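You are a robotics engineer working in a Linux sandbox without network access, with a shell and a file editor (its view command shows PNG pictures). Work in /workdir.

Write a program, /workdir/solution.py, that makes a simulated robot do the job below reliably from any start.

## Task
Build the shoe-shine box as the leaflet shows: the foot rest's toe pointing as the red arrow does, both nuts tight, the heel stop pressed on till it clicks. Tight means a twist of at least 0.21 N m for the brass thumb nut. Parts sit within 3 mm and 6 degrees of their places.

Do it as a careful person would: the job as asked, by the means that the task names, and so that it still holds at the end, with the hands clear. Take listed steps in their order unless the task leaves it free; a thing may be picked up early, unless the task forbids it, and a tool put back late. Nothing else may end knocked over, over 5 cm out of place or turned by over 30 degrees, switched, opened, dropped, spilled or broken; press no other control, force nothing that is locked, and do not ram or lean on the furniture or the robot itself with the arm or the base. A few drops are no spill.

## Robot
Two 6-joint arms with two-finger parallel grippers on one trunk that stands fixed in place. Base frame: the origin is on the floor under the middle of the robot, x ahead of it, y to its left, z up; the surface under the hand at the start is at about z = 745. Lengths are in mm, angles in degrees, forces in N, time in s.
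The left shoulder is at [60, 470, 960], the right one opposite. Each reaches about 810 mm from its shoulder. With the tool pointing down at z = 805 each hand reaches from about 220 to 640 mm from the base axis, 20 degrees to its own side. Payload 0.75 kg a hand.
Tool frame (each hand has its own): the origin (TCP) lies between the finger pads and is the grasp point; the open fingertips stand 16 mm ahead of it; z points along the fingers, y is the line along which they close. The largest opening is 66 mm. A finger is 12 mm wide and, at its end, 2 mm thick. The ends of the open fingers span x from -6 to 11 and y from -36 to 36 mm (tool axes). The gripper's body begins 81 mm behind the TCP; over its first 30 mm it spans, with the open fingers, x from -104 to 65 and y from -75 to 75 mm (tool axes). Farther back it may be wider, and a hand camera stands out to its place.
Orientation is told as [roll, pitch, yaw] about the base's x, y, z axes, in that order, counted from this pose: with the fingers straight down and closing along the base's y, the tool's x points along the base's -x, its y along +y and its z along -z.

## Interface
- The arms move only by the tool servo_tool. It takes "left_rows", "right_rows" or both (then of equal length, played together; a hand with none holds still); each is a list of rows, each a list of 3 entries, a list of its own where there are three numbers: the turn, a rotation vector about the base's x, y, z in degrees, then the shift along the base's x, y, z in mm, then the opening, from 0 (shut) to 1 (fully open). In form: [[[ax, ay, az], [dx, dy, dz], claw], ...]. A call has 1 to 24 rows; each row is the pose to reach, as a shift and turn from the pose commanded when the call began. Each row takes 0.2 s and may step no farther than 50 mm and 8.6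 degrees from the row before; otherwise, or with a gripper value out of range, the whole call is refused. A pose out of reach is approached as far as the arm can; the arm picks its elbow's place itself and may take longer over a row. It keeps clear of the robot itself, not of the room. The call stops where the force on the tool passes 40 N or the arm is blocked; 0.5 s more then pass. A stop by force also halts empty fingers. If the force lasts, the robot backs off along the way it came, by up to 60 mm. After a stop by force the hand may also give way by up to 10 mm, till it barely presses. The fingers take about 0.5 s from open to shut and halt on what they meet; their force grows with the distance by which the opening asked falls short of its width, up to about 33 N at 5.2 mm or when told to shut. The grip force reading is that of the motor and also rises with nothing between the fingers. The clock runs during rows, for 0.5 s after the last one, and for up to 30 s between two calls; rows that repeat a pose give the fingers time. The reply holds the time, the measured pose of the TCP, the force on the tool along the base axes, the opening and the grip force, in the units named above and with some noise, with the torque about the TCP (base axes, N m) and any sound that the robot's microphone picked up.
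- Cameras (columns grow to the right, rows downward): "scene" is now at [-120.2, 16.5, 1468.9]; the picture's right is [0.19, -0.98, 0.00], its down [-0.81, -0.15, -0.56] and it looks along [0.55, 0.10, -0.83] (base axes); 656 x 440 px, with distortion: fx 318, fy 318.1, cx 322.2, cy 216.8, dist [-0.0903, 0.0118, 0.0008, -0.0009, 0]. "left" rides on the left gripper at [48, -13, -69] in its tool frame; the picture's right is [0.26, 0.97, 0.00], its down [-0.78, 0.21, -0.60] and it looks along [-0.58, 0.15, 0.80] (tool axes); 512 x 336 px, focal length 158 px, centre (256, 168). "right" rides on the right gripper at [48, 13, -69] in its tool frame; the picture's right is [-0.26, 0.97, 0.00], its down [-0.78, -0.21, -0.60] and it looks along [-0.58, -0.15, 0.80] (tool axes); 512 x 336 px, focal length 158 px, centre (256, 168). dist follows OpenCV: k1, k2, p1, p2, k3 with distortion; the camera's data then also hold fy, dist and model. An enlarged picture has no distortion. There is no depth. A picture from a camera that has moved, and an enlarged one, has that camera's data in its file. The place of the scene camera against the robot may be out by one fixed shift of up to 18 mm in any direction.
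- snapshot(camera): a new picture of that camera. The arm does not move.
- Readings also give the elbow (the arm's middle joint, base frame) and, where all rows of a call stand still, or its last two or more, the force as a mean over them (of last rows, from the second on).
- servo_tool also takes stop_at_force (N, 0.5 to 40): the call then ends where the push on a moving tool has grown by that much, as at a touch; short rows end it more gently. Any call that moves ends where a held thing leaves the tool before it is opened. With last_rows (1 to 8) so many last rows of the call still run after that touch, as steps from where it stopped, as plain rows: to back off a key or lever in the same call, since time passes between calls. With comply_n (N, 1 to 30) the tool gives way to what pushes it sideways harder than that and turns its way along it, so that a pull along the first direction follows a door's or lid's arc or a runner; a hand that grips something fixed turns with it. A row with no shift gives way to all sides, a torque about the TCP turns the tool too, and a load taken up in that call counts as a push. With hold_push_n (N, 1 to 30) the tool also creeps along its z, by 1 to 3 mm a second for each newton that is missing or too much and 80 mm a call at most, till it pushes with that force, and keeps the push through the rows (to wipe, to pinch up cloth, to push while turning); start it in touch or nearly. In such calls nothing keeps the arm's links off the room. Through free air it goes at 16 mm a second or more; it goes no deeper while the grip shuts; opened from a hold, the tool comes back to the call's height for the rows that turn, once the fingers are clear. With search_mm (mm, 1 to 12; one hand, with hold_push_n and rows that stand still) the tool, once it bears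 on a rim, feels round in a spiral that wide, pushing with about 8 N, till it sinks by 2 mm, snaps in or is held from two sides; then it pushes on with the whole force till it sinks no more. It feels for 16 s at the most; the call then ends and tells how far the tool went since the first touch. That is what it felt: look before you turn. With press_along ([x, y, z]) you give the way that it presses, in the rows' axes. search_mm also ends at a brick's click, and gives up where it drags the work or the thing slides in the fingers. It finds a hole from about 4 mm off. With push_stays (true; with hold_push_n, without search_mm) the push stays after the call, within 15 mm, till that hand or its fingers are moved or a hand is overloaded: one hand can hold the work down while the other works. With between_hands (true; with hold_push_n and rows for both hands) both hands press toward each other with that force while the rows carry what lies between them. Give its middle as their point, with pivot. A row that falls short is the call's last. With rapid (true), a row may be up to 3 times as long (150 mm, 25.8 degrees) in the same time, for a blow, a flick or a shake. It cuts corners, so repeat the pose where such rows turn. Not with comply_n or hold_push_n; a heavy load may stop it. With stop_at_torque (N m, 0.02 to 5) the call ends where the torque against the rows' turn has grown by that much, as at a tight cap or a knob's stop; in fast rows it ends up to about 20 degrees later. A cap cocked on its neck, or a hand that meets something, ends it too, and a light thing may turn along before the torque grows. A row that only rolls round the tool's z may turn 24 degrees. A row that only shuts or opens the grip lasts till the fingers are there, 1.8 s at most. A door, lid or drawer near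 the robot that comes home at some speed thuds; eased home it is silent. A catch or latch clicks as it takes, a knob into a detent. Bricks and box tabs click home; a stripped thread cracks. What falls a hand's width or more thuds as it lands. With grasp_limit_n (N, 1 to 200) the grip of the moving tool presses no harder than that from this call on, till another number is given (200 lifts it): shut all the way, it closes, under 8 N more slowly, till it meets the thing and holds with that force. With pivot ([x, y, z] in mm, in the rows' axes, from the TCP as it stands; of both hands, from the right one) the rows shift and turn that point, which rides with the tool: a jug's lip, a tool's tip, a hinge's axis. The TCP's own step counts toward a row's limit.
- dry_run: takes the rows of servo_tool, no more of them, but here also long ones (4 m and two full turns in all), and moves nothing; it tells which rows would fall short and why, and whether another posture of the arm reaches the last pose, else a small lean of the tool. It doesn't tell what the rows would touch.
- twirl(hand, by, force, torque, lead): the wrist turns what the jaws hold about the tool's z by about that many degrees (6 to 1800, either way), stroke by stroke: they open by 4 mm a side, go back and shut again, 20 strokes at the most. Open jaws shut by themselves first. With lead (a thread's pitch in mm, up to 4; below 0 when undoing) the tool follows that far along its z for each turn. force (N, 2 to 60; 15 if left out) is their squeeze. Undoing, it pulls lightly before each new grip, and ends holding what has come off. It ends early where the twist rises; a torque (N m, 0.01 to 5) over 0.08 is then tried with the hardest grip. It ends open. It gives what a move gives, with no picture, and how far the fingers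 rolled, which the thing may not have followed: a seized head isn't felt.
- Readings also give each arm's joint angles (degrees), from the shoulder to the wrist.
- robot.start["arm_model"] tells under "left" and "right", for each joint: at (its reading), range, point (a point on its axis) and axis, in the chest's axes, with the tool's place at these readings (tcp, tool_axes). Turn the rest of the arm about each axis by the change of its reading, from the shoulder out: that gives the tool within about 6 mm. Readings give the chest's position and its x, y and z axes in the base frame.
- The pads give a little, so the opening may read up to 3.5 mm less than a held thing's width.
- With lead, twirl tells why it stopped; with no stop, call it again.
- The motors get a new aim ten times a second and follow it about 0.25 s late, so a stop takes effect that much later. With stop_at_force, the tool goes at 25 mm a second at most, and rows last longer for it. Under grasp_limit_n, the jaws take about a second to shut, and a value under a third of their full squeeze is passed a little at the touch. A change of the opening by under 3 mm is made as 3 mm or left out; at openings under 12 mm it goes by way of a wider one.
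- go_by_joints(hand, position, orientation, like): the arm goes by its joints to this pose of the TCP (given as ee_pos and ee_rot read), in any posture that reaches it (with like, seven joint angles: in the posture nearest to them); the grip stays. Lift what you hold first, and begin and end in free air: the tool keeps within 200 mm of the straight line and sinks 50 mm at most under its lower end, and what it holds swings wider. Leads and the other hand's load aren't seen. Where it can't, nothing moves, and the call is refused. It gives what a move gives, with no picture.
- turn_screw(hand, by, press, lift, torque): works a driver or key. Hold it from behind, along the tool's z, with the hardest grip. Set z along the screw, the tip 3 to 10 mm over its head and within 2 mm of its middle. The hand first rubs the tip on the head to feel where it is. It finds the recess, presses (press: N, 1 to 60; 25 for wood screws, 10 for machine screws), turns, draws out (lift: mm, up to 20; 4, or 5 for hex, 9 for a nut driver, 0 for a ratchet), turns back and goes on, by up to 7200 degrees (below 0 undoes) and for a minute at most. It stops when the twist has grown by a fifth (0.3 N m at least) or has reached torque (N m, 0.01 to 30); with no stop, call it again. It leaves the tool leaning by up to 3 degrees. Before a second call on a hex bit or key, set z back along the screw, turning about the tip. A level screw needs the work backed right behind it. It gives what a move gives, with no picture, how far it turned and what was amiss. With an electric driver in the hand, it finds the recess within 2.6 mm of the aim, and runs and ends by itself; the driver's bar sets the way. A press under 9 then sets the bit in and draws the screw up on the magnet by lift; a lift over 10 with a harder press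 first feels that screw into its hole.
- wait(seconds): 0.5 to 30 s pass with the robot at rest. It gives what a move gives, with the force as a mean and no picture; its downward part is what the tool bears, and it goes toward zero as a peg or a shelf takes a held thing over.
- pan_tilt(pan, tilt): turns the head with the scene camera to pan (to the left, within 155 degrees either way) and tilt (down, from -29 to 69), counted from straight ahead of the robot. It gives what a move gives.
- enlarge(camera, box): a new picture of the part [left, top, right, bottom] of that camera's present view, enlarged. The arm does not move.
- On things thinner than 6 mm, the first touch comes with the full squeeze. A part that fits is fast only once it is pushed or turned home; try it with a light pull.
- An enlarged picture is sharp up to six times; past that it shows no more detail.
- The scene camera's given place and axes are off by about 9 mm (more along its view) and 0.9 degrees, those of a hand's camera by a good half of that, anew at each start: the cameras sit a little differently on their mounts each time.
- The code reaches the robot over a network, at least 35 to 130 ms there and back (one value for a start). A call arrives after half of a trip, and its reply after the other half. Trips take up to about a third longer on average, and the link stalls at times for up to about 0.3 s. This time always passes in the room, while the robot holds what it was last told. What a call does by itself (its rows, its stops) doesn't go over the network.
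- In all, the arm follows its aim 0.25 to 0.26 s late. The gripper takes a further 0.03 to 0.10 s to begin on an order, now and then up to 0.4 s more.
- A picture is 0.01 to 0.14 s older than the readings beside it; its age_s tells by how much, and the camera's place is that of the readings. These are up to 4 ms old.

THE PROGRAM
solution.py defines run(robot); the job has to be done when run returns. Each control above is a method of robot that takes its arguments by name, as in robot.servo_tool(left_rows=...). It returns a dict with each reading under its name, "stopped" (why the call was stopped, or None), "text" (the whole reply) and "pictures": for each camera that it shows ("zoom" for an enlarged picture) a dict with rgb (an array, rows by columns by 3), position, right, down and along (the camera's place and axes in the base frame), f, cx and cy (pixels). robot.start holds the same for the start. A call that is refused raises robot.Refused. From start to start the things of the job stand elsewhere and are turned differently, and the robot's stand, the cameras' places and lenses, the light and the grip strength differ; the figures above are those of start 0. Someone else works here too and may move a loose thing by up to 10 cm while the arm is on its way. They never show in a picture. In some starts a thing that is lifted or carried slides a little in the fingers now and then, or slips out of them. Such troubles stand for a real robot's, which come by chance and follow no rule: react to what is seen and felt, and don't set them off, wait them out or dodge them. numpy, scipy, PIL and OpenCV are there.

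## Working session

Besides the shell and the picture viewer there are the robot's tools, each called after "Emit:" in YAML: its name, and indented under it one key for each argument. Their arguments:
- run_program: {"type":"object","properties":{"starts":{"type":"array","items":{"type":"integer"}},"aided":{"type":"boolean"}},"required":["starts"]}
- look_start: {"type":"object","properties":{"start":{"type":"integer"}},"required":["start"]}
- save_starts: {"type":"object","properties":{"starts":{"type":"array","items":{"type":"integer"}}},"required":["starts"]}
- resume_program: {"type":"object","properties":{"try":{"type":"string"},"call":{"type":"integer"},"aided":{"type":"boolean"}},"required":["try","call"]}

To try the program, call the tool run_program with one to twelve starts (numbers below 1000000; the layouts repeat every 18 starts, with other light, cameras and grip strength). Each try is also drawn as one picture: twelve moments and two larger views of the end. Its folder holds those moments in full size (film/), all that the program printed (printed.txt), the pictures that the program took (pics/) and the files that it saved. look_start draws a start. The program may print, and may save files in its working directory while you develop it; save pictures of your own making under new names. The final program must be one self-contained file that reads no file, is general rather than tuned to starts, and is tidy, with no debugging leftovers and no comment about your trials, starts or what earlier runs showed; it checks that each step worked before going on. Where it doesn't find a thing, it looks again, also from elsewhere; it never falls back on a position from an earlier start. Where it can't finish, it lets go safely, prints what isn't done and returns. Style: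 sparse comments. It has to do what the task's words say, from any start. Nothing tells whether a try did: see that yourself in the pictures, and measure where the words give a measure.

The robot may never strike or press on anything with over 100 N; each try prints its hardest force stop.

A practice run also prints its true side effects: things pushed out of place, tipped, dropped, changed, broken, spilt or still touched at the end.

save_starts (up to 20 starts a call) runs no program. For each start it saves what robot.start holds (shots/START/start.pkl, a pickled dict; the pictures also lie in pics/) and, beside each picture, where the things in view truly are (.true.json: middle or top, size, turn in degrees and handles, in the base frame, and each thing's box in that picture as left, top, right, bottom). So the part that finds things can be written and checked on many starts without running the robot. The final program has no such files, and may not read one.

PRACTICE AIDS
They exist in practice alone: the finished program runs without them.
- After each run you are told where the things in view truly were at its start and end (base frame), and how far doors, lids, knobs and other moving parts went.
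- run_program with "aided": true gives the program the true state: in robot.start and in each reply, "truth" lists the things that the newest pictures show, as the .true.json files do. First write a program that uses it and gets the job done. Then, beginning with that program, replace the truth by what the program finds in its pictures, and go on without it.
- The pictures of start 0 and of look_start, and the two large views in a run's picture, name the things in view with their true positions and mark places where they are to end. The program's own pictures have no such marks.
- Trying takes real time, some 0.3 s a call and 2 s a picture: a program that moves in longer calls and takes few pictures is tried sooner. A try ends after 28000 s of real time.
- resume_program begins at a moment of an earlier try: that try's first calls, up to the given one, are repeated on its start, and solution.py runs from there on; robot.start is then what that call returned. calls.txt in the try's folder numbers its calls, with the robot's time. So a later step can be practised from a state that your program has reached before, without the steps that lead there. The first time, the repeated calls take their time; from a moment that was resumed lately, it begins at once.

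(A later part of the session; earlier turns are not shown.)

```bash
cd /workdir && ls && wc -l src/*.py && cat src/a_geom.py src/b_parts.py
```

```text
L.py
log.txt
m.py
mk.sh
pics
runs
shots
solution.py
src
start0
t1.py
t10.py
t11.py
t12.py
t13.py
t14.py
t15.py
t16.py
t17.py
t18.py
t19.py
t2.py
t20.py
t21.py
t22.py
t23.py
t24.py
t25.py
t26.py
t27.py
t28.py
t29.py
t3.py
t30.py
t31.py
t32.py
t33.py
t4.py
t5.py
t6.py
t7.py
t8.py
t9.py
v
x
   198 src/a_geom.py
    70 src/b_parts.py
   206 src/c_vision.py
   210 src/d_find.py
   304 src/e_arm.py
   271 src/f_plan.py
   257 src/g_sight.py
   323 src/h_work.py
   116 src/i_job.py
  1955 total
"""Builds the shoe-shine box. Lengths are in mm, angles in radians."""
import functools
import itertools
from collections import Counter, namedtuple

import cv2
import numpy as np
from numpy.linalg import inv, norm
from scipy.linalg import block_diag
from scipy.optimize import least_squares
from scipy.spatial import ConvexHull, cKDTree
from scipy.spatial.transform import Rotation

cv2.setNumThreads(1)
DEG = np.pi / 180
TABLE_Z = 745.0
UP = np.array([0.0, 0.0, 1.0])
DOWN = np.diag([-1.0, 1.0, -1.0])


# ---------------------------------------------------------------- geometry

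def rot_x(a):
    c, s = np.cos(a), np.sin(a)
    return np.array([[1, 0, 0], [0, c, -s], [0, s, c]])


def rot_y(a):
    c, s = np.cos(a), np.sin(a)
    return np.array([[c, 0, s], [0, 1, 0], [-s, 0, c]])


def rot_z(a):
    c, s = np.cos(a), np.sin(a)
    return np.array([[c, -s, 0], [s, c, 0], [0, 0, 1]])


def pose(p=(0, 0, 0), R=None):
    M = np.eye(4)
    M[:3, 3] = p
    if R is not None:
        M[:3, :3] = R
    return M


def flat(x, y, z=0.0, yaw=0.0):
    return pose((x, y, z), rot_z(yaw))


def raised(M, dz):
    return pose((0, 0, dz)) @ M


def apply(M, points):
    return np.asarray(points) @ M[:3, :3].T + M[:3, 3]


def rotvec(R):
    return Rotation.from_matrix(R).as_rotvec()


def rotmat(v):
    return cv2.Rodrigues(np.array(v, float))[0]


def twist(v):
    return pose(v[:3], rotmat(v[3:]))


def untwist(M):
    return np.r_[M[:3, 3], rotvec(M[:3, :3])]


def blend(A, B, s):
    return pose(A[:3, 3] + s * (B[:3, 3] - A[:3, 3]), rotmat(s * rotvec(B[:3, :3] @ A[:3, :3].T)) @ A[:3, :3])


def yaw_of(M):
    return np.arctan2(M[1, 0] - M[0, 1], M[0, 0] + M[1, 1])


def acos(c):
    return np.arccos(min(max(c, -1.0), 1.0))


def wrap(a, period=2 * np.pi):
    return (a + period / 2) % period - period / 2


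def unit(v):
    return v / (norm(v, axis=-1, keepdims=True) + 1e-12)


def spread(shift, turn):
    """Six standard deviations from mm and degrees."""
    return np.r_[np.broadcast_to(shift, 3), np.broadcast_to(turn, 3) * DEG]


class Frame:
    def __init__(self, local, parent=None, model=None, kind=None):
        self.local, self.parent, self.kind = local, parent, kind
        self.model = MODELS[kind] if kind else model

    @property
    def world(self):
        return self.local if self.parent is None else self.parent.world @ self.local

    def chain(self):
        return [self] + (self.parent.chain() if self.parent else [])

    def attach(self, parent):
        world = self.world
        self.parent, self.local = parent, world if parent is None else inv(parent.world) @ world


class Model:
    """A union of convex solids, each given as (corner points, material)."""

    def __init__(self, *solids, step=1.0):
        planes, owner, edges, self.faces = [], [], [], []
        for k, (points, _) in enumerate(solids):
            hull = ConvexHull(points)
            _, first, face = np.unique(hull.equations.round(4) + 0.0, axis=0, return_index=True, return_inverse=True)
            face = face.ravel()
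            for i, j in zip(*np.nonzero(face[:, None] < face[hull.neighbors])):
                a, b = points[np.delete(hull.simplices[i], j)]
                n = int(np.ceil(norm(b - a) / step))
                sides = hull.equations[[i, hull.neighbors[i, j]], :3].ravel()
                edges.append(np.c_[a + np.outer(np.arange(n) + 0.5, (b - a) / n), np.tile(np.r_[(b - a) / n, sides], (n, 1))])
            planes.append(hull.equations[first])
            owner += [k] * len(first)
        self.planes, self.owner = np.vstack(planes), np.array(owner)
        self.first = np.searchsorted(self.owner, np.arange(len(solids)))
        self.material = np.array([m for _, m in solids])
        self.points, self.steps, self.side_a, self.side_b = np.split(np.vstack(edges), 4, axis=1)
        self.smooth = (self.side_a * self.side_b).sum(1) > np.cos(24 * DEG)
        self.solids = [p for p, _ in solids]
        self.corners = np.vstack(self.solids)
        self.low, self.high = self.corners.min(0), self.corners.max(0)
        self.centre = (self.low + self.high) / 2
        self.radius = norm(self.corners - self.centre, axis=1).max()
        cloud = np.vstack([self.corners, self.points])
        self.cloud = cloud[np.unique((cloud // 5).astype(int), axis=0, return_index=True)[1]]
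        self.body = self.solids[0] if self.radius > 160 else self.corners[ConvexHull(self.corners).vertices]

    def cast(self, origin, rays):
        """Distance along each ray to the first hit, and the plane that is hit."""
        slope = rays @ self.planes[:, :3].T
        slope[slope == 0] = 1e-12
        t = -(self.planes[:, :3] @ origin + self.planes[:, 3]) / slope
        inward = np.where(slope < 0, t, -np.inf)
        enter = np.maximum.reduceat(inward, self.first, axis=1)
        leave = np.minimum.reduceat(np.where(slope > 0, t, np.inf), self.first, axis=1)
        enter[(enter > leave) | (enter < 0)] = np.inf
        solid = enter.argmin(1)
        return enter.min(1), np.where(self.owner == solid[:, None], inward, -np.inf).argmax(1)

    def distance(self, points):
        """A lower bound on the distance of each point; negative inside."""
        d = points @ self.planes[:, :3].T + self.planes[:, 3]
        return np.maximum.reduceat(d, self.first, axis=-1).min(-1)


def gap(a, A, b, B, enough=30.0):
    """Distance between two models at poses A and B, where it is under `enough`."""
    M, least = inv(A) @ B, enough
    if norm(apply(M, b.centre) - a.centre) < a.radius + b.radius + enough:
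        for solid, other in ((a, b), (b, a)):
            p = apply(M, other.cloud)
            p = p[((p > solid.low - enough) & (p < solid.high + enough)).all(1)]
            least = min(least, solid.distance(p).min()) if len(p) else least
            M = inv(M)
    return least


def slab(outline, z0, z1, material):
    return np.array([(x, y, z) for x, y in outline for z in (z0, z1)], float), material


def box(x, y, z, material):
    """Each of x, y, z is a (low, high) pair or a width about zero."""
    spans = [(-s / 2, s / 2) if np.isscalar(s) else s for s in (x, y, z)]
    return np.array(list(itertools.product(*spans)), float), material


def lathe(x, y, profile, material, sides=24):
    a = np.arange(sides) * 2 * np.pi / sides
    return np.vstack([np.c_[x + r * np.cos(a), y + r * np.sin(a), np.full(sides, z)] for r, z in profile]), material


def disc(x, y, diameter, z, material):
    return lathe(x, y, [(diameter / 2, z - 0.1), (diameter / 2, z + 0.02)], material)


def rounded(length, width, radius):
    a = np.linspace(0, np.pi / 2, 6)
    return [(sx * (length / 2 - radius + radius * np.cos(t)), sy * (width / 2 - radius + radius * np.sin(t)))
            for sx in (-1, 1) for sy in (-1, 1) for t in a]


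# ---------------------------------------------------------------- the kit (origin: middle of the underside)

CLOTH, PINE, WALNUT, RED, BRASS, BLACK, STEEL, HOLE, BIRCH, PAPER, FINGER, ROBOT = range(12)
SIGNS = (-1, 1)
CORNERS = ((1, 1), (-1, 1), (-1, -1), (1, -1))
SOLE = [(-94.5, 11), (-93.6, 15), (-91.5, 18.4), (-88.5, 20.4), (-84.5, 21.5), (38, 29.2), (45, 29.1), (52, 28),
        (89.5, 18.2), (94, 16.4), (97.2, 13.1), (99, 9.4), (99.5, 5.4)]


def peg(x, y, diameter, z0, z1):
    r = diameter / 2
    return lathe(x, y, [(r, z0), (r, z1 - 2.2), (r - 1, z1)], PINE)


MODELS = {
    "floor": Model(slab(rounded(280, 190, 8), 3, 21, PINE), box(200, 120, (0, 3), HOLE),
                   slab([(40.7, -94.9), (40.7, -77.5), (60, -86.2)], 20.9, 21.02, STEEL),
                   *[box((112 * a - 8.2, 112 * a + 8.2), (66 * b - 8.2, 66 * b + 8.2), (20.9, 21.02), HOLE) for a, b in CORNERS],
                   *[lathe(112 * a, 0, [(2.9, 21), (2.9, 141.8), (2.1, 143)], STEEL, 16) for a in SIGNS]),
    "post": Model(box(15.6, 15.6, (0, 14), WALNUT), box((-14, 3.9), (-14, 3.9), (14, 98), WALNUT),
                  box((-7, 14), (-7, 14), (14, 98), WALNUT), box((11.1, 14), (-14, -7), (14, 98), WALNUT),
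                  box((-14, -7), (11.1, 14), (14, 98), WALNUT), peg(0, 0, 8, 98, 110)),
    "side wall": Model(box(209, 6, (0, 37), RED), box((-104.5, -3.6), 6, (37, 55), RED), box((3.6, 104.5), 6, (37, 55), RED)),
    "end wall": Model(box(117, 6, (0, 83), RED)),
    "divider": Model(box(139.6, 6, (0, 37), PINE), box(163, 6, (37, 55), PINE)),
    "rail": Model(slab(rounded(28, 160, 3.5), 0, 14, WALNUT), disc(0, 0, 6.7, 14, HOLE),
                  *[disc(0, 66 * a, 8.5, 14, HOLE) for a in SIGNS]),
    "bridge": Model(slab(rounded(256, 40, 6.5), 0, 14, PINE), *[disc(112 * a, 0, 6.9, 14, HOLE) for a in SIGNS],
                    *[peg(45 * a, 0, 10, 14, 25) for a in SIGNS]),
    "nut": Model(lathe(0, 0, [(8.7, 0), (8.7, 6.5)], BRASS), lathe(0, 0, [(14.6, 6.5), (14.6, 15.5)], BRASS),
                 disc(0, 0, 6.3, 15.5, HOLE)),
    "pillar": Model(lathe(0, 0, [(14, 0), (14, 11), (11, 16.6)], WALNUT), lathe(0, 0, [(11, 16.6), (14, 22), (14, 34)], WALNUT),
                    peg(0, 0, 10, 34, 45)),
    "foot rest": Model(slab(SOLE + [(x, -y) for x, y in SOLE], 0, 13, PINE), *[disc(45 * a, 0, 10.5, 13, HOLE) for a in SIGNS],
                       *[lathe(-77, 10 * a, [(2.5, 13), (2.5, 22)], STEEL, 16) for a in SIGNS],
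                       *[box((x - 3, x + 3), 33.4, (12.9, 13.02), STEEL) for x in (-22.3, -10.3, 1.7, 13.7, 25.7, 61.7, 73.7)]),
    "heel stop": Model(slab(rounded(17.8, 37.6, 4.5), 0, 16.5, BLACK)),
    "rack": Model(box((-115, 178), 224, (0, 6), BIRCH), box((127, 178), 224, (6, 21), BIRCH),
                  *[box((x + 8 * a - 4.5, x + 8 * a + 4.5), 90, (6, 20), BIRCH) for x in (-94, -47, 0, 47, 94) for a in SIGNS]),
    "leaflet": Model((np.array([(x, y, z) for x, z in ((0, 0), (140, 252), (150, 0)) for y in (-211, 211)], float), PAPER)),
}
KIT = {"bridge": 1, "foot rest": 1, "rail": 2, "post": 4, "pillar": 2, "nut": 2, "heel stop": 1}
HALF_TURNS = [flat(0, 0), flat(0, 0, 0, np.pi)]
QUARTER_TURNS = [flat(0, 0, 0, k * np.pi / 2) for k in range(4)]
ROUND = ("nut", "pillar")
RESTS = {"post": [rot_y(a * DEG) for a in (0, 90, 76, 104)], "pillar": [rot_y(0), rot_y(np.pi / 2)]}
RACK_SLOTS = ((-94, "divider"), (-47, "side wall"), (0, "side wall"), (47, "end wall"), (94, "end wall"))

# Per material: mean tone, its scatter, and how the hues go with each other and with brightness.
TONES = np.array([
    (.01, .00, 4.68, .025, .02, .30, .30, .04, .03), (.36, -.27, 4.89, .03, .045, .36, -.42, -.10, .16),
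    (.42, -.17, 3.95, .04, .06, .65, -.77, -.11, .16), (1.06, -.05, 3.79, .10, .045, .30, 1.03, -.08, .12),
    (.24, -.61, 4.81, .05, .21, .51, -.29, -.11, .45), (.12, .08, 3.71, .025, .025, .39, .07, .03, .04),
    (.25, -.12, 4.80, .08, .14, .45, -.50, .00, .00), (.44, -.39, 3.60, .15, .25, .60, -.50, .00, .00),
    (.29, -.19, 4.50, .025, .035, .38, -.34, -.07, .05), (.15, .03, 5.10, .022, .03, .25, .00, .00, .00),
    (.13, .05, 3.83, .03, .03, .49, .00, .02, .02), (.13, .05, 3.83, .03, .03, .49, .00, .02, .02)])
TONE_MEAN = TONES[:, :3]
TONE_ROOT = np.array([np.array([[1, -a, a * c - b], [0, 1, -c], [0, 0, 1]]) / t[3:6, None] for t in TONES for a, b, c in [t[6:]]])

FINGER_TIP = [(-1.45, 0, 16), (8.75, 0, 16), (-1.45, 1, 16), (8.75, 1, 16),
              (-17.25, 4.2, -30), (17.15, 5.1, -30), (-15.25, 21.8, -30), (17.15, 23.8, -30)]
FINGER_BASE = [(x, y, z) for x, z in ((-17, -28), (17.5, -28), (-29, -58), (26, -42), (26, -58)) for y in (5, 27)]


def fingers(width, material):
    solids = [(FINGER_TIP, material), (FINGER_BASE, ROBOT)]
    return Model(*[((np.array(p) + [0, width / 2, 0]) * [1, s, 1], m) for p, m in solids for s in SIGNS],
                 step=1.0 if material == FINGER else 4.0)
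```

```bash
cd /workdir && cat src/c_vision.py
```

```text
# ---------------------------------------------------------------- fitting models to pictures

class View:
    """An undistorted picture, the frame of its camera and what may hide things in it."""

    def __init__(self, picture, frame, cloth=None, blockers=()):
        self.frame, self.cloth, self.blockers = frame, cloth, list(blockers)
        self.f, self.centre = picture["f"], np.array([picture["cx"], picture["cy"]]) - 0.5
        self.rgb = cv2.GaussianBlur(picture["rgb"].astype(np.float32), (0, 0), 0.8)
        self.size = np.array(self.rgb.shape[1::-1])

    def project(self, p):
        return self.centre + self.f * p[..., :2] / np.maximum(p[..., 2:], 1.0)

    def pixels(self, points):
        return self.project(apply(inv(self.frame.world), points))

    def holds(self, uv, margin=0):
        return ((uv >= margin) & (uv <= self.size - 1 - margin)).all(-1)

    def rays(self, uv):
        return unit(np.c_[(uv - self.centre) / self.f, np.ones(len(uv))]) @ self.frame.world[:3, :3].T

    def colours(self, uv, image=None):
        uv = uv.astype(np.float32)
        return cv2.remap(self.rgb if image is None else image, uv[..., 0], uv[..., 1], cv2.INTER_LINEAR,
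                         borderMode=cv2.BORDER_REPLICATE)

    def trace(self, uv, things, blocked=True):
        """Distance, material and surface normal of what each pixel shows."""
        eye, rays = self.frame.world[:3, 3], self.rays(uv)
        depth = (eye[2] - TABLE_Z + 2) / np.maximum(-rays[:, 2], 1e-3)
        material, normal = np.full(len(uv), CLOTH), np.tile(UP, (len(uv), 1))
        for thing in itertools.chain(things, self.blockers if blocked else ()):
            M, model = thing.world, thing.model
            to_centre = apply(M, model.centre) - eye
            near = np.nonzero(to_centre @ to_centre - np.maximum(rays @ to_centre, 0) ** 2 < model.radius ** 2)[0]
            if len(near):
                t, plane = model.cast((eye - M[:3, 3]) @ M[:3, :3], rays[near] @ M[:3, :3])
                hit = t < depth[near]
                near, plane = near[hit], plane[hit]
                depth[near], material[near] = t[hit], model.material[model.owner[plane]]
                normal[near] = model.planes[plane, :3] @ M[:3, :3].T
        return depth, material, normal


def tone(rgb):
    """Two hue coordinates and the brightness, all logarithmic."""
    c = np.log(rgb + 6.0)
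    return np.stack([c[..., 0] - c[..., 1], c[..., 2] - c[..., 1], c.mean(-1)], -1)


def cloth_hue(view):
    x, y = np.meshgrid(np.arange(240, 700, 8), np.arange(-440, 560, 8))
    uv = view.pixels(np.c_[x.ravel(), y.ravel(), np.full(x.size, TABLE_Z)])
    t = tone(view.colours(uv[view.holds(uv, 3)][None]))[0]
    t = t[t[:, 2] > 4]
    return np.r_[np.median(t[t[:, 0] < np.percentile(t[:, 0], 10) + 0.08], axis=0)[:2], 0]


def likeness(view, rgb, material):
    """From 0 to 1: how well the colours suit the materials, with hues judged against the table's cloth."""
    if view.cloth is None:
        return np.ones(rgb.shape[:-1])
    d = (TONE_ROOT[material] @ (tone(rgb) - view.cloth - TONE_MEAN[material])[..., None])[..., 0]
    return 1 / (1 + ((d * d).sum(-1) / 16) ** 2)


def materials(view, rgb):
    """The probability of each material, along a new last axis."""
    t = (tone(rgb) - view.cloth).astype(np.float32)
    odds = np.full(t.shape[:-1] + (len(TONES),), 1e-9, np.float32)
    for m in (CLOTH, PINE, WALNUT, RED, BRASS, BLACK, BIRCH, PAPER):
        d = (t - TONE_MEAN[m].astype(np.float32)) @ TONE_ROOT[m].T.astype(np.float32)
        odds[..., m] = np.linalg.det(TONE_ROOT[m]) ** 0.7 / (1 + (d * d).sum(-1) / 6) ** 4
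    return odds / odds.sum(-1, keepdims=True)


class Edges:
    """Points on a thing's visible edges and how much each place along their normals looks like that edge."""

    def __init__(self, view, thing, things, reach, most=350):
        self.view, self.thing, self.reach, self.count = view, thing, reach, 0
        model, M = thing.model, inv(view.frame.world) @ thing.world
        to_eye = inv(M)[:3, 3] - model.points
        front_a, front_b = (to_eye * model.side_a).sum(1) > 0, (to_eye * model.side_b).sum(1) > 0
        i = np.nonzero(np.where(model.smooth, front_a != front_b, front_a | front_b))[0]
        p = apply(M, model.points[i])
        uv = view.project(p)
        step = view.project(p + model.steps[i] @ M[:3, :3].T) - uv
        length = norm(step, axis=1) * (view.holds(uv, 5) & (p[:, 2] > 20))
        keep = np.diff(np.cumsum(length) // max(3.0, length.sum() / (3 * most)), prepend=0) > 0
        if not keep.any():
            return
        i, p, uv, along = i[keep], p[keep], uv[keep], unit(step[keep])
        across = along[:, ::-1] * [1, -1]
        things = [thing] + [t for t in things if t is not thing]
        depth, material, normal = view.trace(np.vstack([uv, uv - 2.5 * across, uv + 2.5 * across]), things)
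        material, normal = material.reshape(3, -1)[1:], normal.reshape(3, -1, 3)[1:]
        keep = (depth[:len(uv)] > norm(p, axis=1) - 0.4) & (material != ROBOT).all(0)
        keep &= (material[0] != material[1]) | ((normal[0] * normal[1]).sum(1) < 0.8)
        keep = np.nonzero(keep)[0]
        keep = keep[::len(keep) // most + 1]
        self.count = len(keep)
        if self.count:
            self.index, self.p, self.uv, self.across = i[keep], p[keep], uv[keep], across[keep]
            self.material, self.normal = material[:, keep], normal[:, keep]
            self.search(along[keep])

    def search(self, along):
        view, offsets = self.view, np.arange(-self.reach - 3, self.reach + 4)
        grid = self.uv[:, None] + offsets[:, None] * self.across[:, None]
        rgb = sum(view.colours(grid + s * along[:, None]) for s in (-2, 0, 2)) / 3
        slope = norm(rgb[:, 2:] - rgb[:, :-2], axis=2)
        lo, mid, hi = slope[:, 1:-3], slope[:, 2:-2], slope[:, 3:-1]
        before, after = rgb[:, :-6], rgb[:, 6:]
        contrast = norm(after - before, axis=2) / (0.06 * np.minimum(before, after).mean(2) + 7)
        score = ((mid >= lo) & (mid > hi) & view.holds(grid[:, 3:-3], 2)) * contrast ** 3 / (1 + contrast ** 3)
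        score *= np.minimum(mid / (0.25 * norm(after - before, axis=2) + 1e-6), 1) ** 2
        for side, rgb in enumerate((before, after)):
            material = self.material[side][:, None]
            floor = np.where(material == CLOTH, 0.3, 0.1)
            score *= floor + (1 - floor) * likeness(view, rgb, material)
        rise = self.normal[1, :, 2] - self.normal[0, :, 2]
        lit = (self.material[0] == self.material[1]) & (abs(rise) > 0.7)
        score[lit[:, None] & ((after - before).sum(2) * rise[:, None] < 0)] *= 0.2
        best, rows = np.argsort(-score, axis=1)[:, :4], np.arange(self.count)[:, None]
        self.weight = score[rows, best]
        self.offset = best - self.reach + np.clip(0.5 * (hi - lo) / np.maximum(2 * mid - lo - hi, 1e-6), -0.5, 0.5)[rows, best]

    def jacobian(self, frames):
        view, p = self.view, self.p
        camera = view.frame.world
        pull = np.c_[self.across, -(self.across * p[:, :2]).sum(1) / p[:, 2]] * (view.f / p[:, 2:])
        columns = []
        for frame in frames:
            sign = (frame in self.thing.chain()) - (frame in view.frame.chain())
            M = inv(frame.world) @ camera
            force = sign * pull @ M[:3, :3].T
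            columns += [force, np.cross(apply(M, p), force)]
        return np.hstack(columns)

    def support(self, within=1.3):
        """Number of points that have their edge where the model puts it."""
        return (self.weight * np.exp(-0.5 * (self.offset / within) ** 2)).max(1).sum() if self.count else 0.0

    def share(self, within=1.3):
        return self.support(within) / max(self.count, 12)


def settle(J, offset, weight, info, pull, x, widths):
    """Robust least squares, narrowing in on the edge candidates."""
    for width in widths:
        w = weight * np.exp(-0.5 * ((offset - (J @ x)[:, None]) / width) ** 2)
        total = w.sum(1)
        trust = total / (total + 0.1) / max(width, 2.0) ** 2
        H = (J.T * trust) @ J + info
        x = np.linalg.solve(H, J.T @ (trust * (w * offset).sum(1) / (total + 1e-9)) + pull)
    return x, H, np.log1p(w.max(1) / 0.1).sum()


def fit(pairs, free, things=(), reach=None, rounds=(6, 4)):
    """Moves the free frames until the models lie on the pictures' edges.

    pairs: (view, thing); free: frame -> six standard deviations or a covariance, in its own axes.
    Returns the edges of each pair and the covariance of the frames.
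    """
    frames = list(free)
    prior = [frame.local for frame in frames]
    cov = block_diag(*[np.diag(s ** 2) if s.ndim == 1 else s for s in free.values()]) + 1e-12 * np.eye(6 * len(frames))
    H = info = inv(cov)
    for k, span in enumerate(((reach,) if reach else ()) + rounds):
        edges = [e for e in (Edges(view, thing, things, span) for view, thing in pairs) if e.count]
        if not edges:
            break
        J = np.vstack([e.jacobian(frames) for e in edges])
        offset, weight = np.vstack([e.offset for e in edges]), np.vstack([e.weight for e in edges])
        away = np.concatenate([untwist(inv(M) @ frame.local) for M, frame in zip(prior, frames)])
        starts, widths = [np.zeros(len(info))], [2.5, 2, 1.5, 1.2, 1.2]
        if reach and k == 0:
            trials = np.random.default_rng(0).standard_normal((1500, len(info))) @ np.linalg.cholesky(cov).T
            some = slice(None, None, len(J) // 250 + 1)
            width = max(reach / 9, 2.0)
            miss = (offset[some] - (trials @ J[some].T)[..., None]).astype(np.float32) / width
            votes = (weight[some].astype(np.float32) / (1 + miss * miss) ** 2).max(2).sum(1)
            starts += list(trials[np.argsort(-votes)[:7]])
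            widths = [width * 1.3, width, width, width * 0.7, 2.5, 2, 2, 1.5]
        results = [settle(J, offset, weight, info, -info @ away, x, widths) for x in starts]
        x, H, _ = max(results, key=lambda r: r[2] - 3 * (r[0] + away) @ info @ (r[0] + away))
        for frame, v in zip(frames, x.reshape(-1, 6)):
            frame.local = frame.local @ twist(v)
    return [Edges(view, thing, things, 4) for view, thing in pairs], inv(H)


def mosaic(tiles, f=1000.0):
    """Joins enlarged pictures from one camera pose."""
    ends = [(np.array([[0, 0], t["rgb"].shape[1::-1]]) - [t["cx"], t["cy"]]) * f / t["f"] for t in tiles]
    low, high = np.floor(np.min(ends, (0, 1))), np.max(ends, (0, 1))
    rgb = np.zeros((*(high - low).astype(int)[::-1], 3), np.uint8)
    for tile, (corner, _) in sorted(zip(tiles, ends), key=lambda pair: pair[0]["f"]):
        k = f / tile["f"]
        cv2.warpAffine(tile["rgb"], np.c_[k * np.eye(2), corner - low + (k - 1) / 2], rgb.shape[1::-1], rgb,
                       cv2.INTER_LINEAR, cv2.BORDER_TRANSPARENT)
    return dict(tiles[0], rgb=rgb, f=f, cx=-low[0], cy=-low[1])
```

```bash
cd /workdir && cat src/d_find.py
```

```text
# ---------------------------------------------------------------- finding things on the table

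LOOKS_LIKE = np.eye(len(TONES), dtype=np.float32)
for _material, _seen_as, _weight in ((PINE, BIRCH, 0.8), (PINE, BRASS, 0.6), (WALNUT, BIRCH, 0.4), (WALNUT, PAPER, 0.25),
                                     (BIRCH, PINE, 0.5), (BIRCH, WALNUT, 0.4), (STEEL, slice(1, None), 0.7), (HOLE, slice(1, None), 0.7)):
    LOOKS_LIKE[_material, _seen_as] = _weight


def family(thing, things):
    return [thing] + [t for t in things if t is not thing and thing in t.chain()]


def rest_on(kind, R, x, y, ground=TABLE_Z):
    """The pose with this turn whose middle is over (x, y) and whose lowest point is on the ground."""
    model = MODELS[kind]
    centre = R @ model.centre
    return pose((x - centre[0], y - centre[1], ground - (model.corners @ R[2]).min()), R)


def loose(thing, shift, turn, lift=0.2, tilt=0.1):
    """Covariance, in the thing's own axes, of a pose that is mostly free along the table."""
    R, c = thing.world[:3, :3].T, thing.model.centre
    J = np.block([[R, np.cross(np.eye(3), c) @ R], [np.zeros((3, 3)), R]])
    return J @ np.diag(spread((shift, shift, lift), (tilt, tilt, turn)) ** 2) @ J.T


def leeway(thing):
    """How far a resting thing may be off in height and tilt: a leaning one more."""
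    return (3, 6) if abs(wrap(acos(thing.world[2, 2]), np.pi / 2)) > 4 * DEG else (0.5, 0.1)


def colour_share(view, thing, things):
    """How well the colours suit the thing where it should show, and how much of it shows."""
    corners = view.pixels(apply(thing.world, thing.model.corners))
    uv = np.random.default_rng(0).uniform(corners.min(0), corners.max(0), (400, 2))
    depth, material, _ = view.trace(uv, [thing], False)
    own = material != CLOTH
    shown = own & view.holds(uv) & (view.trace(uv, [t for t in things if t is not thing])[0] > depth)
    if shown.sum() < 5:
        return 0.0, 0.0
    odds = materials(view, view.colours(uv[shown][None]))[0]
    return (odds * LOOKS_LIKE[material[shown]]).sum(1).mean(), shown.sum() / own.sum()


class Survey:
    """A view laid flat on the table's plane, searched by colour and outline."""

    CELL, LOW, HIGH = 2.5, np.array([150, -760]), np.array([1100, 860])

    def __init__(self, view, table=None):
        self.view, self.eye = view, view.frame.world[:3, 3]
        x, y = np.meshgrid(*[np.arange(a, b, self.CELL) for a, b in zip(self.LOW, self.HIGH)], indexing="ij")
        p = apply(inv(view.frame.world), np.stack([x, y, np.full_like(x, TABLE_Z)], -1))
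        uv = view.project(p)
        self.seen = view.holds(uv) & (p[..., 2] > 20)
        self.odds = np.zeros((*x.shape, len(TONES)), np.float32)
        self.odds[self.seen] = materials(view, view.colours(uv)[self.seen])
        self.table = self.outline_of(CLOTH, 3) if table is None else table
        self.seen &= ~self.cover(view.blockers)

    def outline_of(self, material, size, within=1):
        mask = cv2.morphologyEx(((self.odds[..., material] > 0.7) * within).astype(np.uint8), cv2.MORPH_OPEN, np.ones((size, size)))
        contour = max(cv2.findContours(mask, cv2.RETR_EXTERNAL, cv2.CHAIN_APPROX_SIMPLE)[0], key=cv2.contourArea)
        return (cv2.convexHull(contour)[:, 0, ::-1] * self.CELL + self.LOW).astype(np.float32)

    def cells(self, points):
        scale = (self.eye[2] - TABLE_Z) / np.maximum(self.eye[2] - points[..., 2:], 10)
        return (self.eye[:2] + (points[..., :2] - self.eye[:2]) * scale - self.LOW) / self.CELL

    def above(self, cell, z):
        return self.eye[:2] + (cell * self.CELL + self.LOW - self.eye[:2]) * (self.eye[2] - z) / (self.eye[2] - TABLE_Z)

    def fill(self, outlines):
        mask = np.zeros(self.seen.shape, np.uint8)
        for cells in outlines:
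            cv2.fillConvexPoly(mask, cv2.convexHull(np.clip(cells[:, ::-1], -9e3, 9e3).round().astype(np.int32)), 1)
        return mask > 0

    def cover(self, things):
        return self.fill(self.cells(apply(t.world, p)) for t in things for p in t.model.solids)

    def leaflet(self):
        inside = cv2.erode(self.fill([(self.table - self.LOW) / self.CELL]).astype(np.uint8), np.ones((21, 21)))
        inside = inside * (cv2.blur(self.odds[..., CLOTH], (5, 5)) < 0.03)
        hull = self.outline_of(PAPER, 2, inside)
        sides = np.roll(hull, -1, 0) - hull
        k = np.argmax(abs(sides[:, 1]) * (hull[:, 0] < hull[:, 0].min() + 90))
        yaw = wrap(np.arctan2(-sides[k, 0], sides[k, 1]), np.pi)
        local = (hull - hull[k]) @ rot_z(yaw)[:2, :2]
        front = local[local[:, 0] < 25, 1]
        return flat(*hull[k], TABLE_Z, yaw) @ flat(0, (front.min() + front.max()) / 2)

    def candidates(self, thing, things, count):
        """The likeliest (turn, cell) of the thing among what the other things leave unexplained."""
        kin = family(thing, things)
        others = [t for t in things if t not in kin]
        own = thing.model.material[0]
        evidence = self.odds @ LOOKS_LIKE[[t.model.material[0] for t in kin]].max(0)
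        evidence *= 1 - 0.4 * self.cover([t for t in others if t.kind == "leaflet"])
        evidence = np.where(self.cover([t for t in others if t.kind in ("rack", "floor")]),
                            self.odds[..., own] * (1, 0.3)[own in (PINE, BIRCH)], evidence)
        hidden = self.cover([t for t in others if t.kind not in ("rack", "floor", "leaflet")]) | ~self.seen
        inner, outer = (cv2.blur(np.where(hidden, fill, evidence), (2, 2)) for fill in (0.3, 0.1))
        stride = 1 + (thing.model.radius > 40) + (thing.model.radius > 140)
        seeds = cv2.blur(outer, (5, 5)) * self.fill([(self.table - self.LOW) / self.CELL])
        seeds = np.argwhere(seeds[::stride, ::stride] > 0.25) * stride
        shape = np.vstack([apply(inv(thing.world) @ t.world, t.model.body) for t in kin]) - thing.model.centre
        tiles, found = seeds // 40, []
        for tile in np.unique(tiles, axis=0):
            cells = seeds[(tiles == tile).all(1)]
            for rest in RESTS.get(thing.kind, [np.eye(3)]):
                upright, body = rest[2, 2] > 0.99, shape @ rest.T
                height = TABLE_Z - body[:, 2].min()
                centre = np.r_[self.above(cells.mean(0), height), height]
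                period = np.pi * {"post": 0.5, "rack": 2}.get(upright and thing.kind, 1)
                steps = 1 if upright and thing.kind in ROUND else int(period * norm(body[:, :2], axis=1).max() / (4 + 2 * stride)) + 2
                for yaw in np.arange(steps) * period / steps:
                    at = cells[:, None] + self.template(self.cells(centre + body @ rot_z(yaw).T) - cells.mean(0), 1 + stride / 2)
                    at = np.ravel_multi_index((at[..., 0], at[..., 1]), inner.shape, mode="clip")
                    score = inner.take(at[:, :64]).mean(1) - 0.7 * outer.take(at[:, 64:]).mean(1)
                    found += [(score[k] + 0.04 * upright, rot_z(yaw) @ rest, cells[k]) for k in np.argsort(-score)[:2]]
        chosen = []
        for score, R, cell in sorted(found, key=lambda f: -f[0]):
            if score < 0.2 or len(chosen) == count:
                break
            near = [S for S, c in chosen if norm(cell - c) * self.CELL < 12 + 0.1 * thing.model.radius]
            if not any(abs(R[2, 2] - S[2, 2]) < 0.5 and (thing.kind in ROUND + ("post",) or np.trace(R @ S.T) > 2.5) for S in near):
                chosen.append((R, cell))
        return chosen

    @staticmethod
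    def template(cells, margin):
        """64 cells inside an outline and 32 just outside."""
        hull = cv2.convexHull(cells.astype(np.float32))[:, 0]
        hull = np.vstack([hull, hull[:1]])
        arc = np.r_[0, np.cumsum(norm(np.diff(hull, axis=0), axis=1))]
        ring = np.stack([np.interp(np.arange(32) * arc[-1] / 32, arc, c) for c in hull.T], 1)
        out = unit((np.roll(ring, -1, 0) - np.roll(ring, 1, 0))[:, ::-1] * [1, -1]) * margin
        return np.vstack([ring - out, 0.6 * ring + 0.4 * ring.mean(0), ring + 1.2 * out]).round().astype(int)

    def poses(self, thing, things, count):
        others = [t for t in things if thing not in t.chain()]
        for R, cell in self.candidates(thing, things, count):
            height = rest_on(thing.kind, R, 0, 0)[2, 3] + R[2] @ thing.model.centre
            for rise in (0, 6, 21):
                x, y = self.above(cell, height + rise)
                if abs(ground_at(x, y, others) - TABLE_Z - rise) < 2 or rise == 0 and ground_at(x, y, others) < TABLE_Z + 7:
                    for turn in HALF_TURNS[:1 + (thing.kind in ("foot rest", "floor") or R[2, 2] < 0.9)]:
                        yield rest_on(thing.kind, turn[:3, :3] @ R, x, y, TABLE_Z + rise)


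def judge(thing, things, views, reach=None):
    """Fits the thing, with what it carries, to the views and tells from 0 to 1 how well it fits."""
    kin = family(thing, things)
    others = [t for t in things if t not in kin]
    tilt = acos(thing.world[2, 2])
    leaning = leeway(thing)[0] > 1
    free = loose(thing, 5, 5 if thing.model.radius > 70 else 14, *leeway(thing))
    edges, _ = fit([(v, t) for v in views for t in kin], {thing: free}, others + kin, reach, (4,))
    colours, shown = np.array([colour_share(e.view, e.thing, others + kin) for e in edges]).T
    if shown.max() < 0.1 or any(gap(thing.model, thing.world, t.model, t.world, 0) < -4.5 for t in others):
        return 0.0
    score = np.average(np.sqrt([e.share() for e in edges] * colours), weights=shown)
    return score * shown.max() ** 0.25 * (0.85 if leaning else 0.92 if tilt > 0.5 else 1)


def arrow_end(floor, views):
    spots = [apply(floor.world @ M, (47, -86.2, 21)) for M in HALF_TURNS]
    return np.argmax(sum(materials(v, v.colours(v.pixels(spots)[None]))[0, :, RED] * v.holds(v.pixels(spots)) for v in views))


def locate(lost, things, surveys):
    """Finds the lost things among the known ones, the surest first; returns those that stay lost."""
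    views, lost = [s.view for s in surveys], list(lost)
    for least in (0.66, 0.5, 0.4):
        known = [t for t in things if not set(lost) & set(t.chain())]
        options = []
        for thing in {t.kind: t for t in lost}.values():
            present, before = known + family(thing, things), thing.local
            count = 2 + 2 * sum(t.kind == thing.kind for t in lost) * (1 + (thing.kind in RESTS)) - (thing.model.radius > 150)
            for survey in surveys:
                for M in list(survey.poses(thing, present, count)):
                    thing.local = M
                    score = judge(thing, present, views, int(11 * survey.view.f / (survey.eye[2] - TABLE_Z)))
                    if score > least:
                        options.append((score + 0.0005 * thing.model.radius, thing.kind, thing.local, surveys[0].cover([thing])))
            thing.local = before
        taken = np.zeros_like(surveys[0].seen)
        for _, kind, M, mask in sorted(options, key=lambda o: -o[0]):
            thing = next((t for t in lost if t.kind == kind), None)
            if thing and (mask & taken).sum() < 0.4 * mask.sum():
                thing.local, taken = M, taken | mask
                lost.remove(thing)
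                if kind == "floor":
                    thing.local = M @ HALF_TURNS[arrow_end(thing, views)]
        if not lost:
            break
    return lost


def ground_at(x, y, things):
    """The height of the table, or of the floor or rack, under a point."""
    tops = [TABLE_Z]
    for thing in things:
        if thing.kind in ("rack", "floor"):
            eye = apply(inv(thing.world), (x, y, TABLE_Z + 30))
            tops.append(TABLE_Z + 30 - thing.model.cast(eye, -UP[None])[0][0])
    return max(tops)
```

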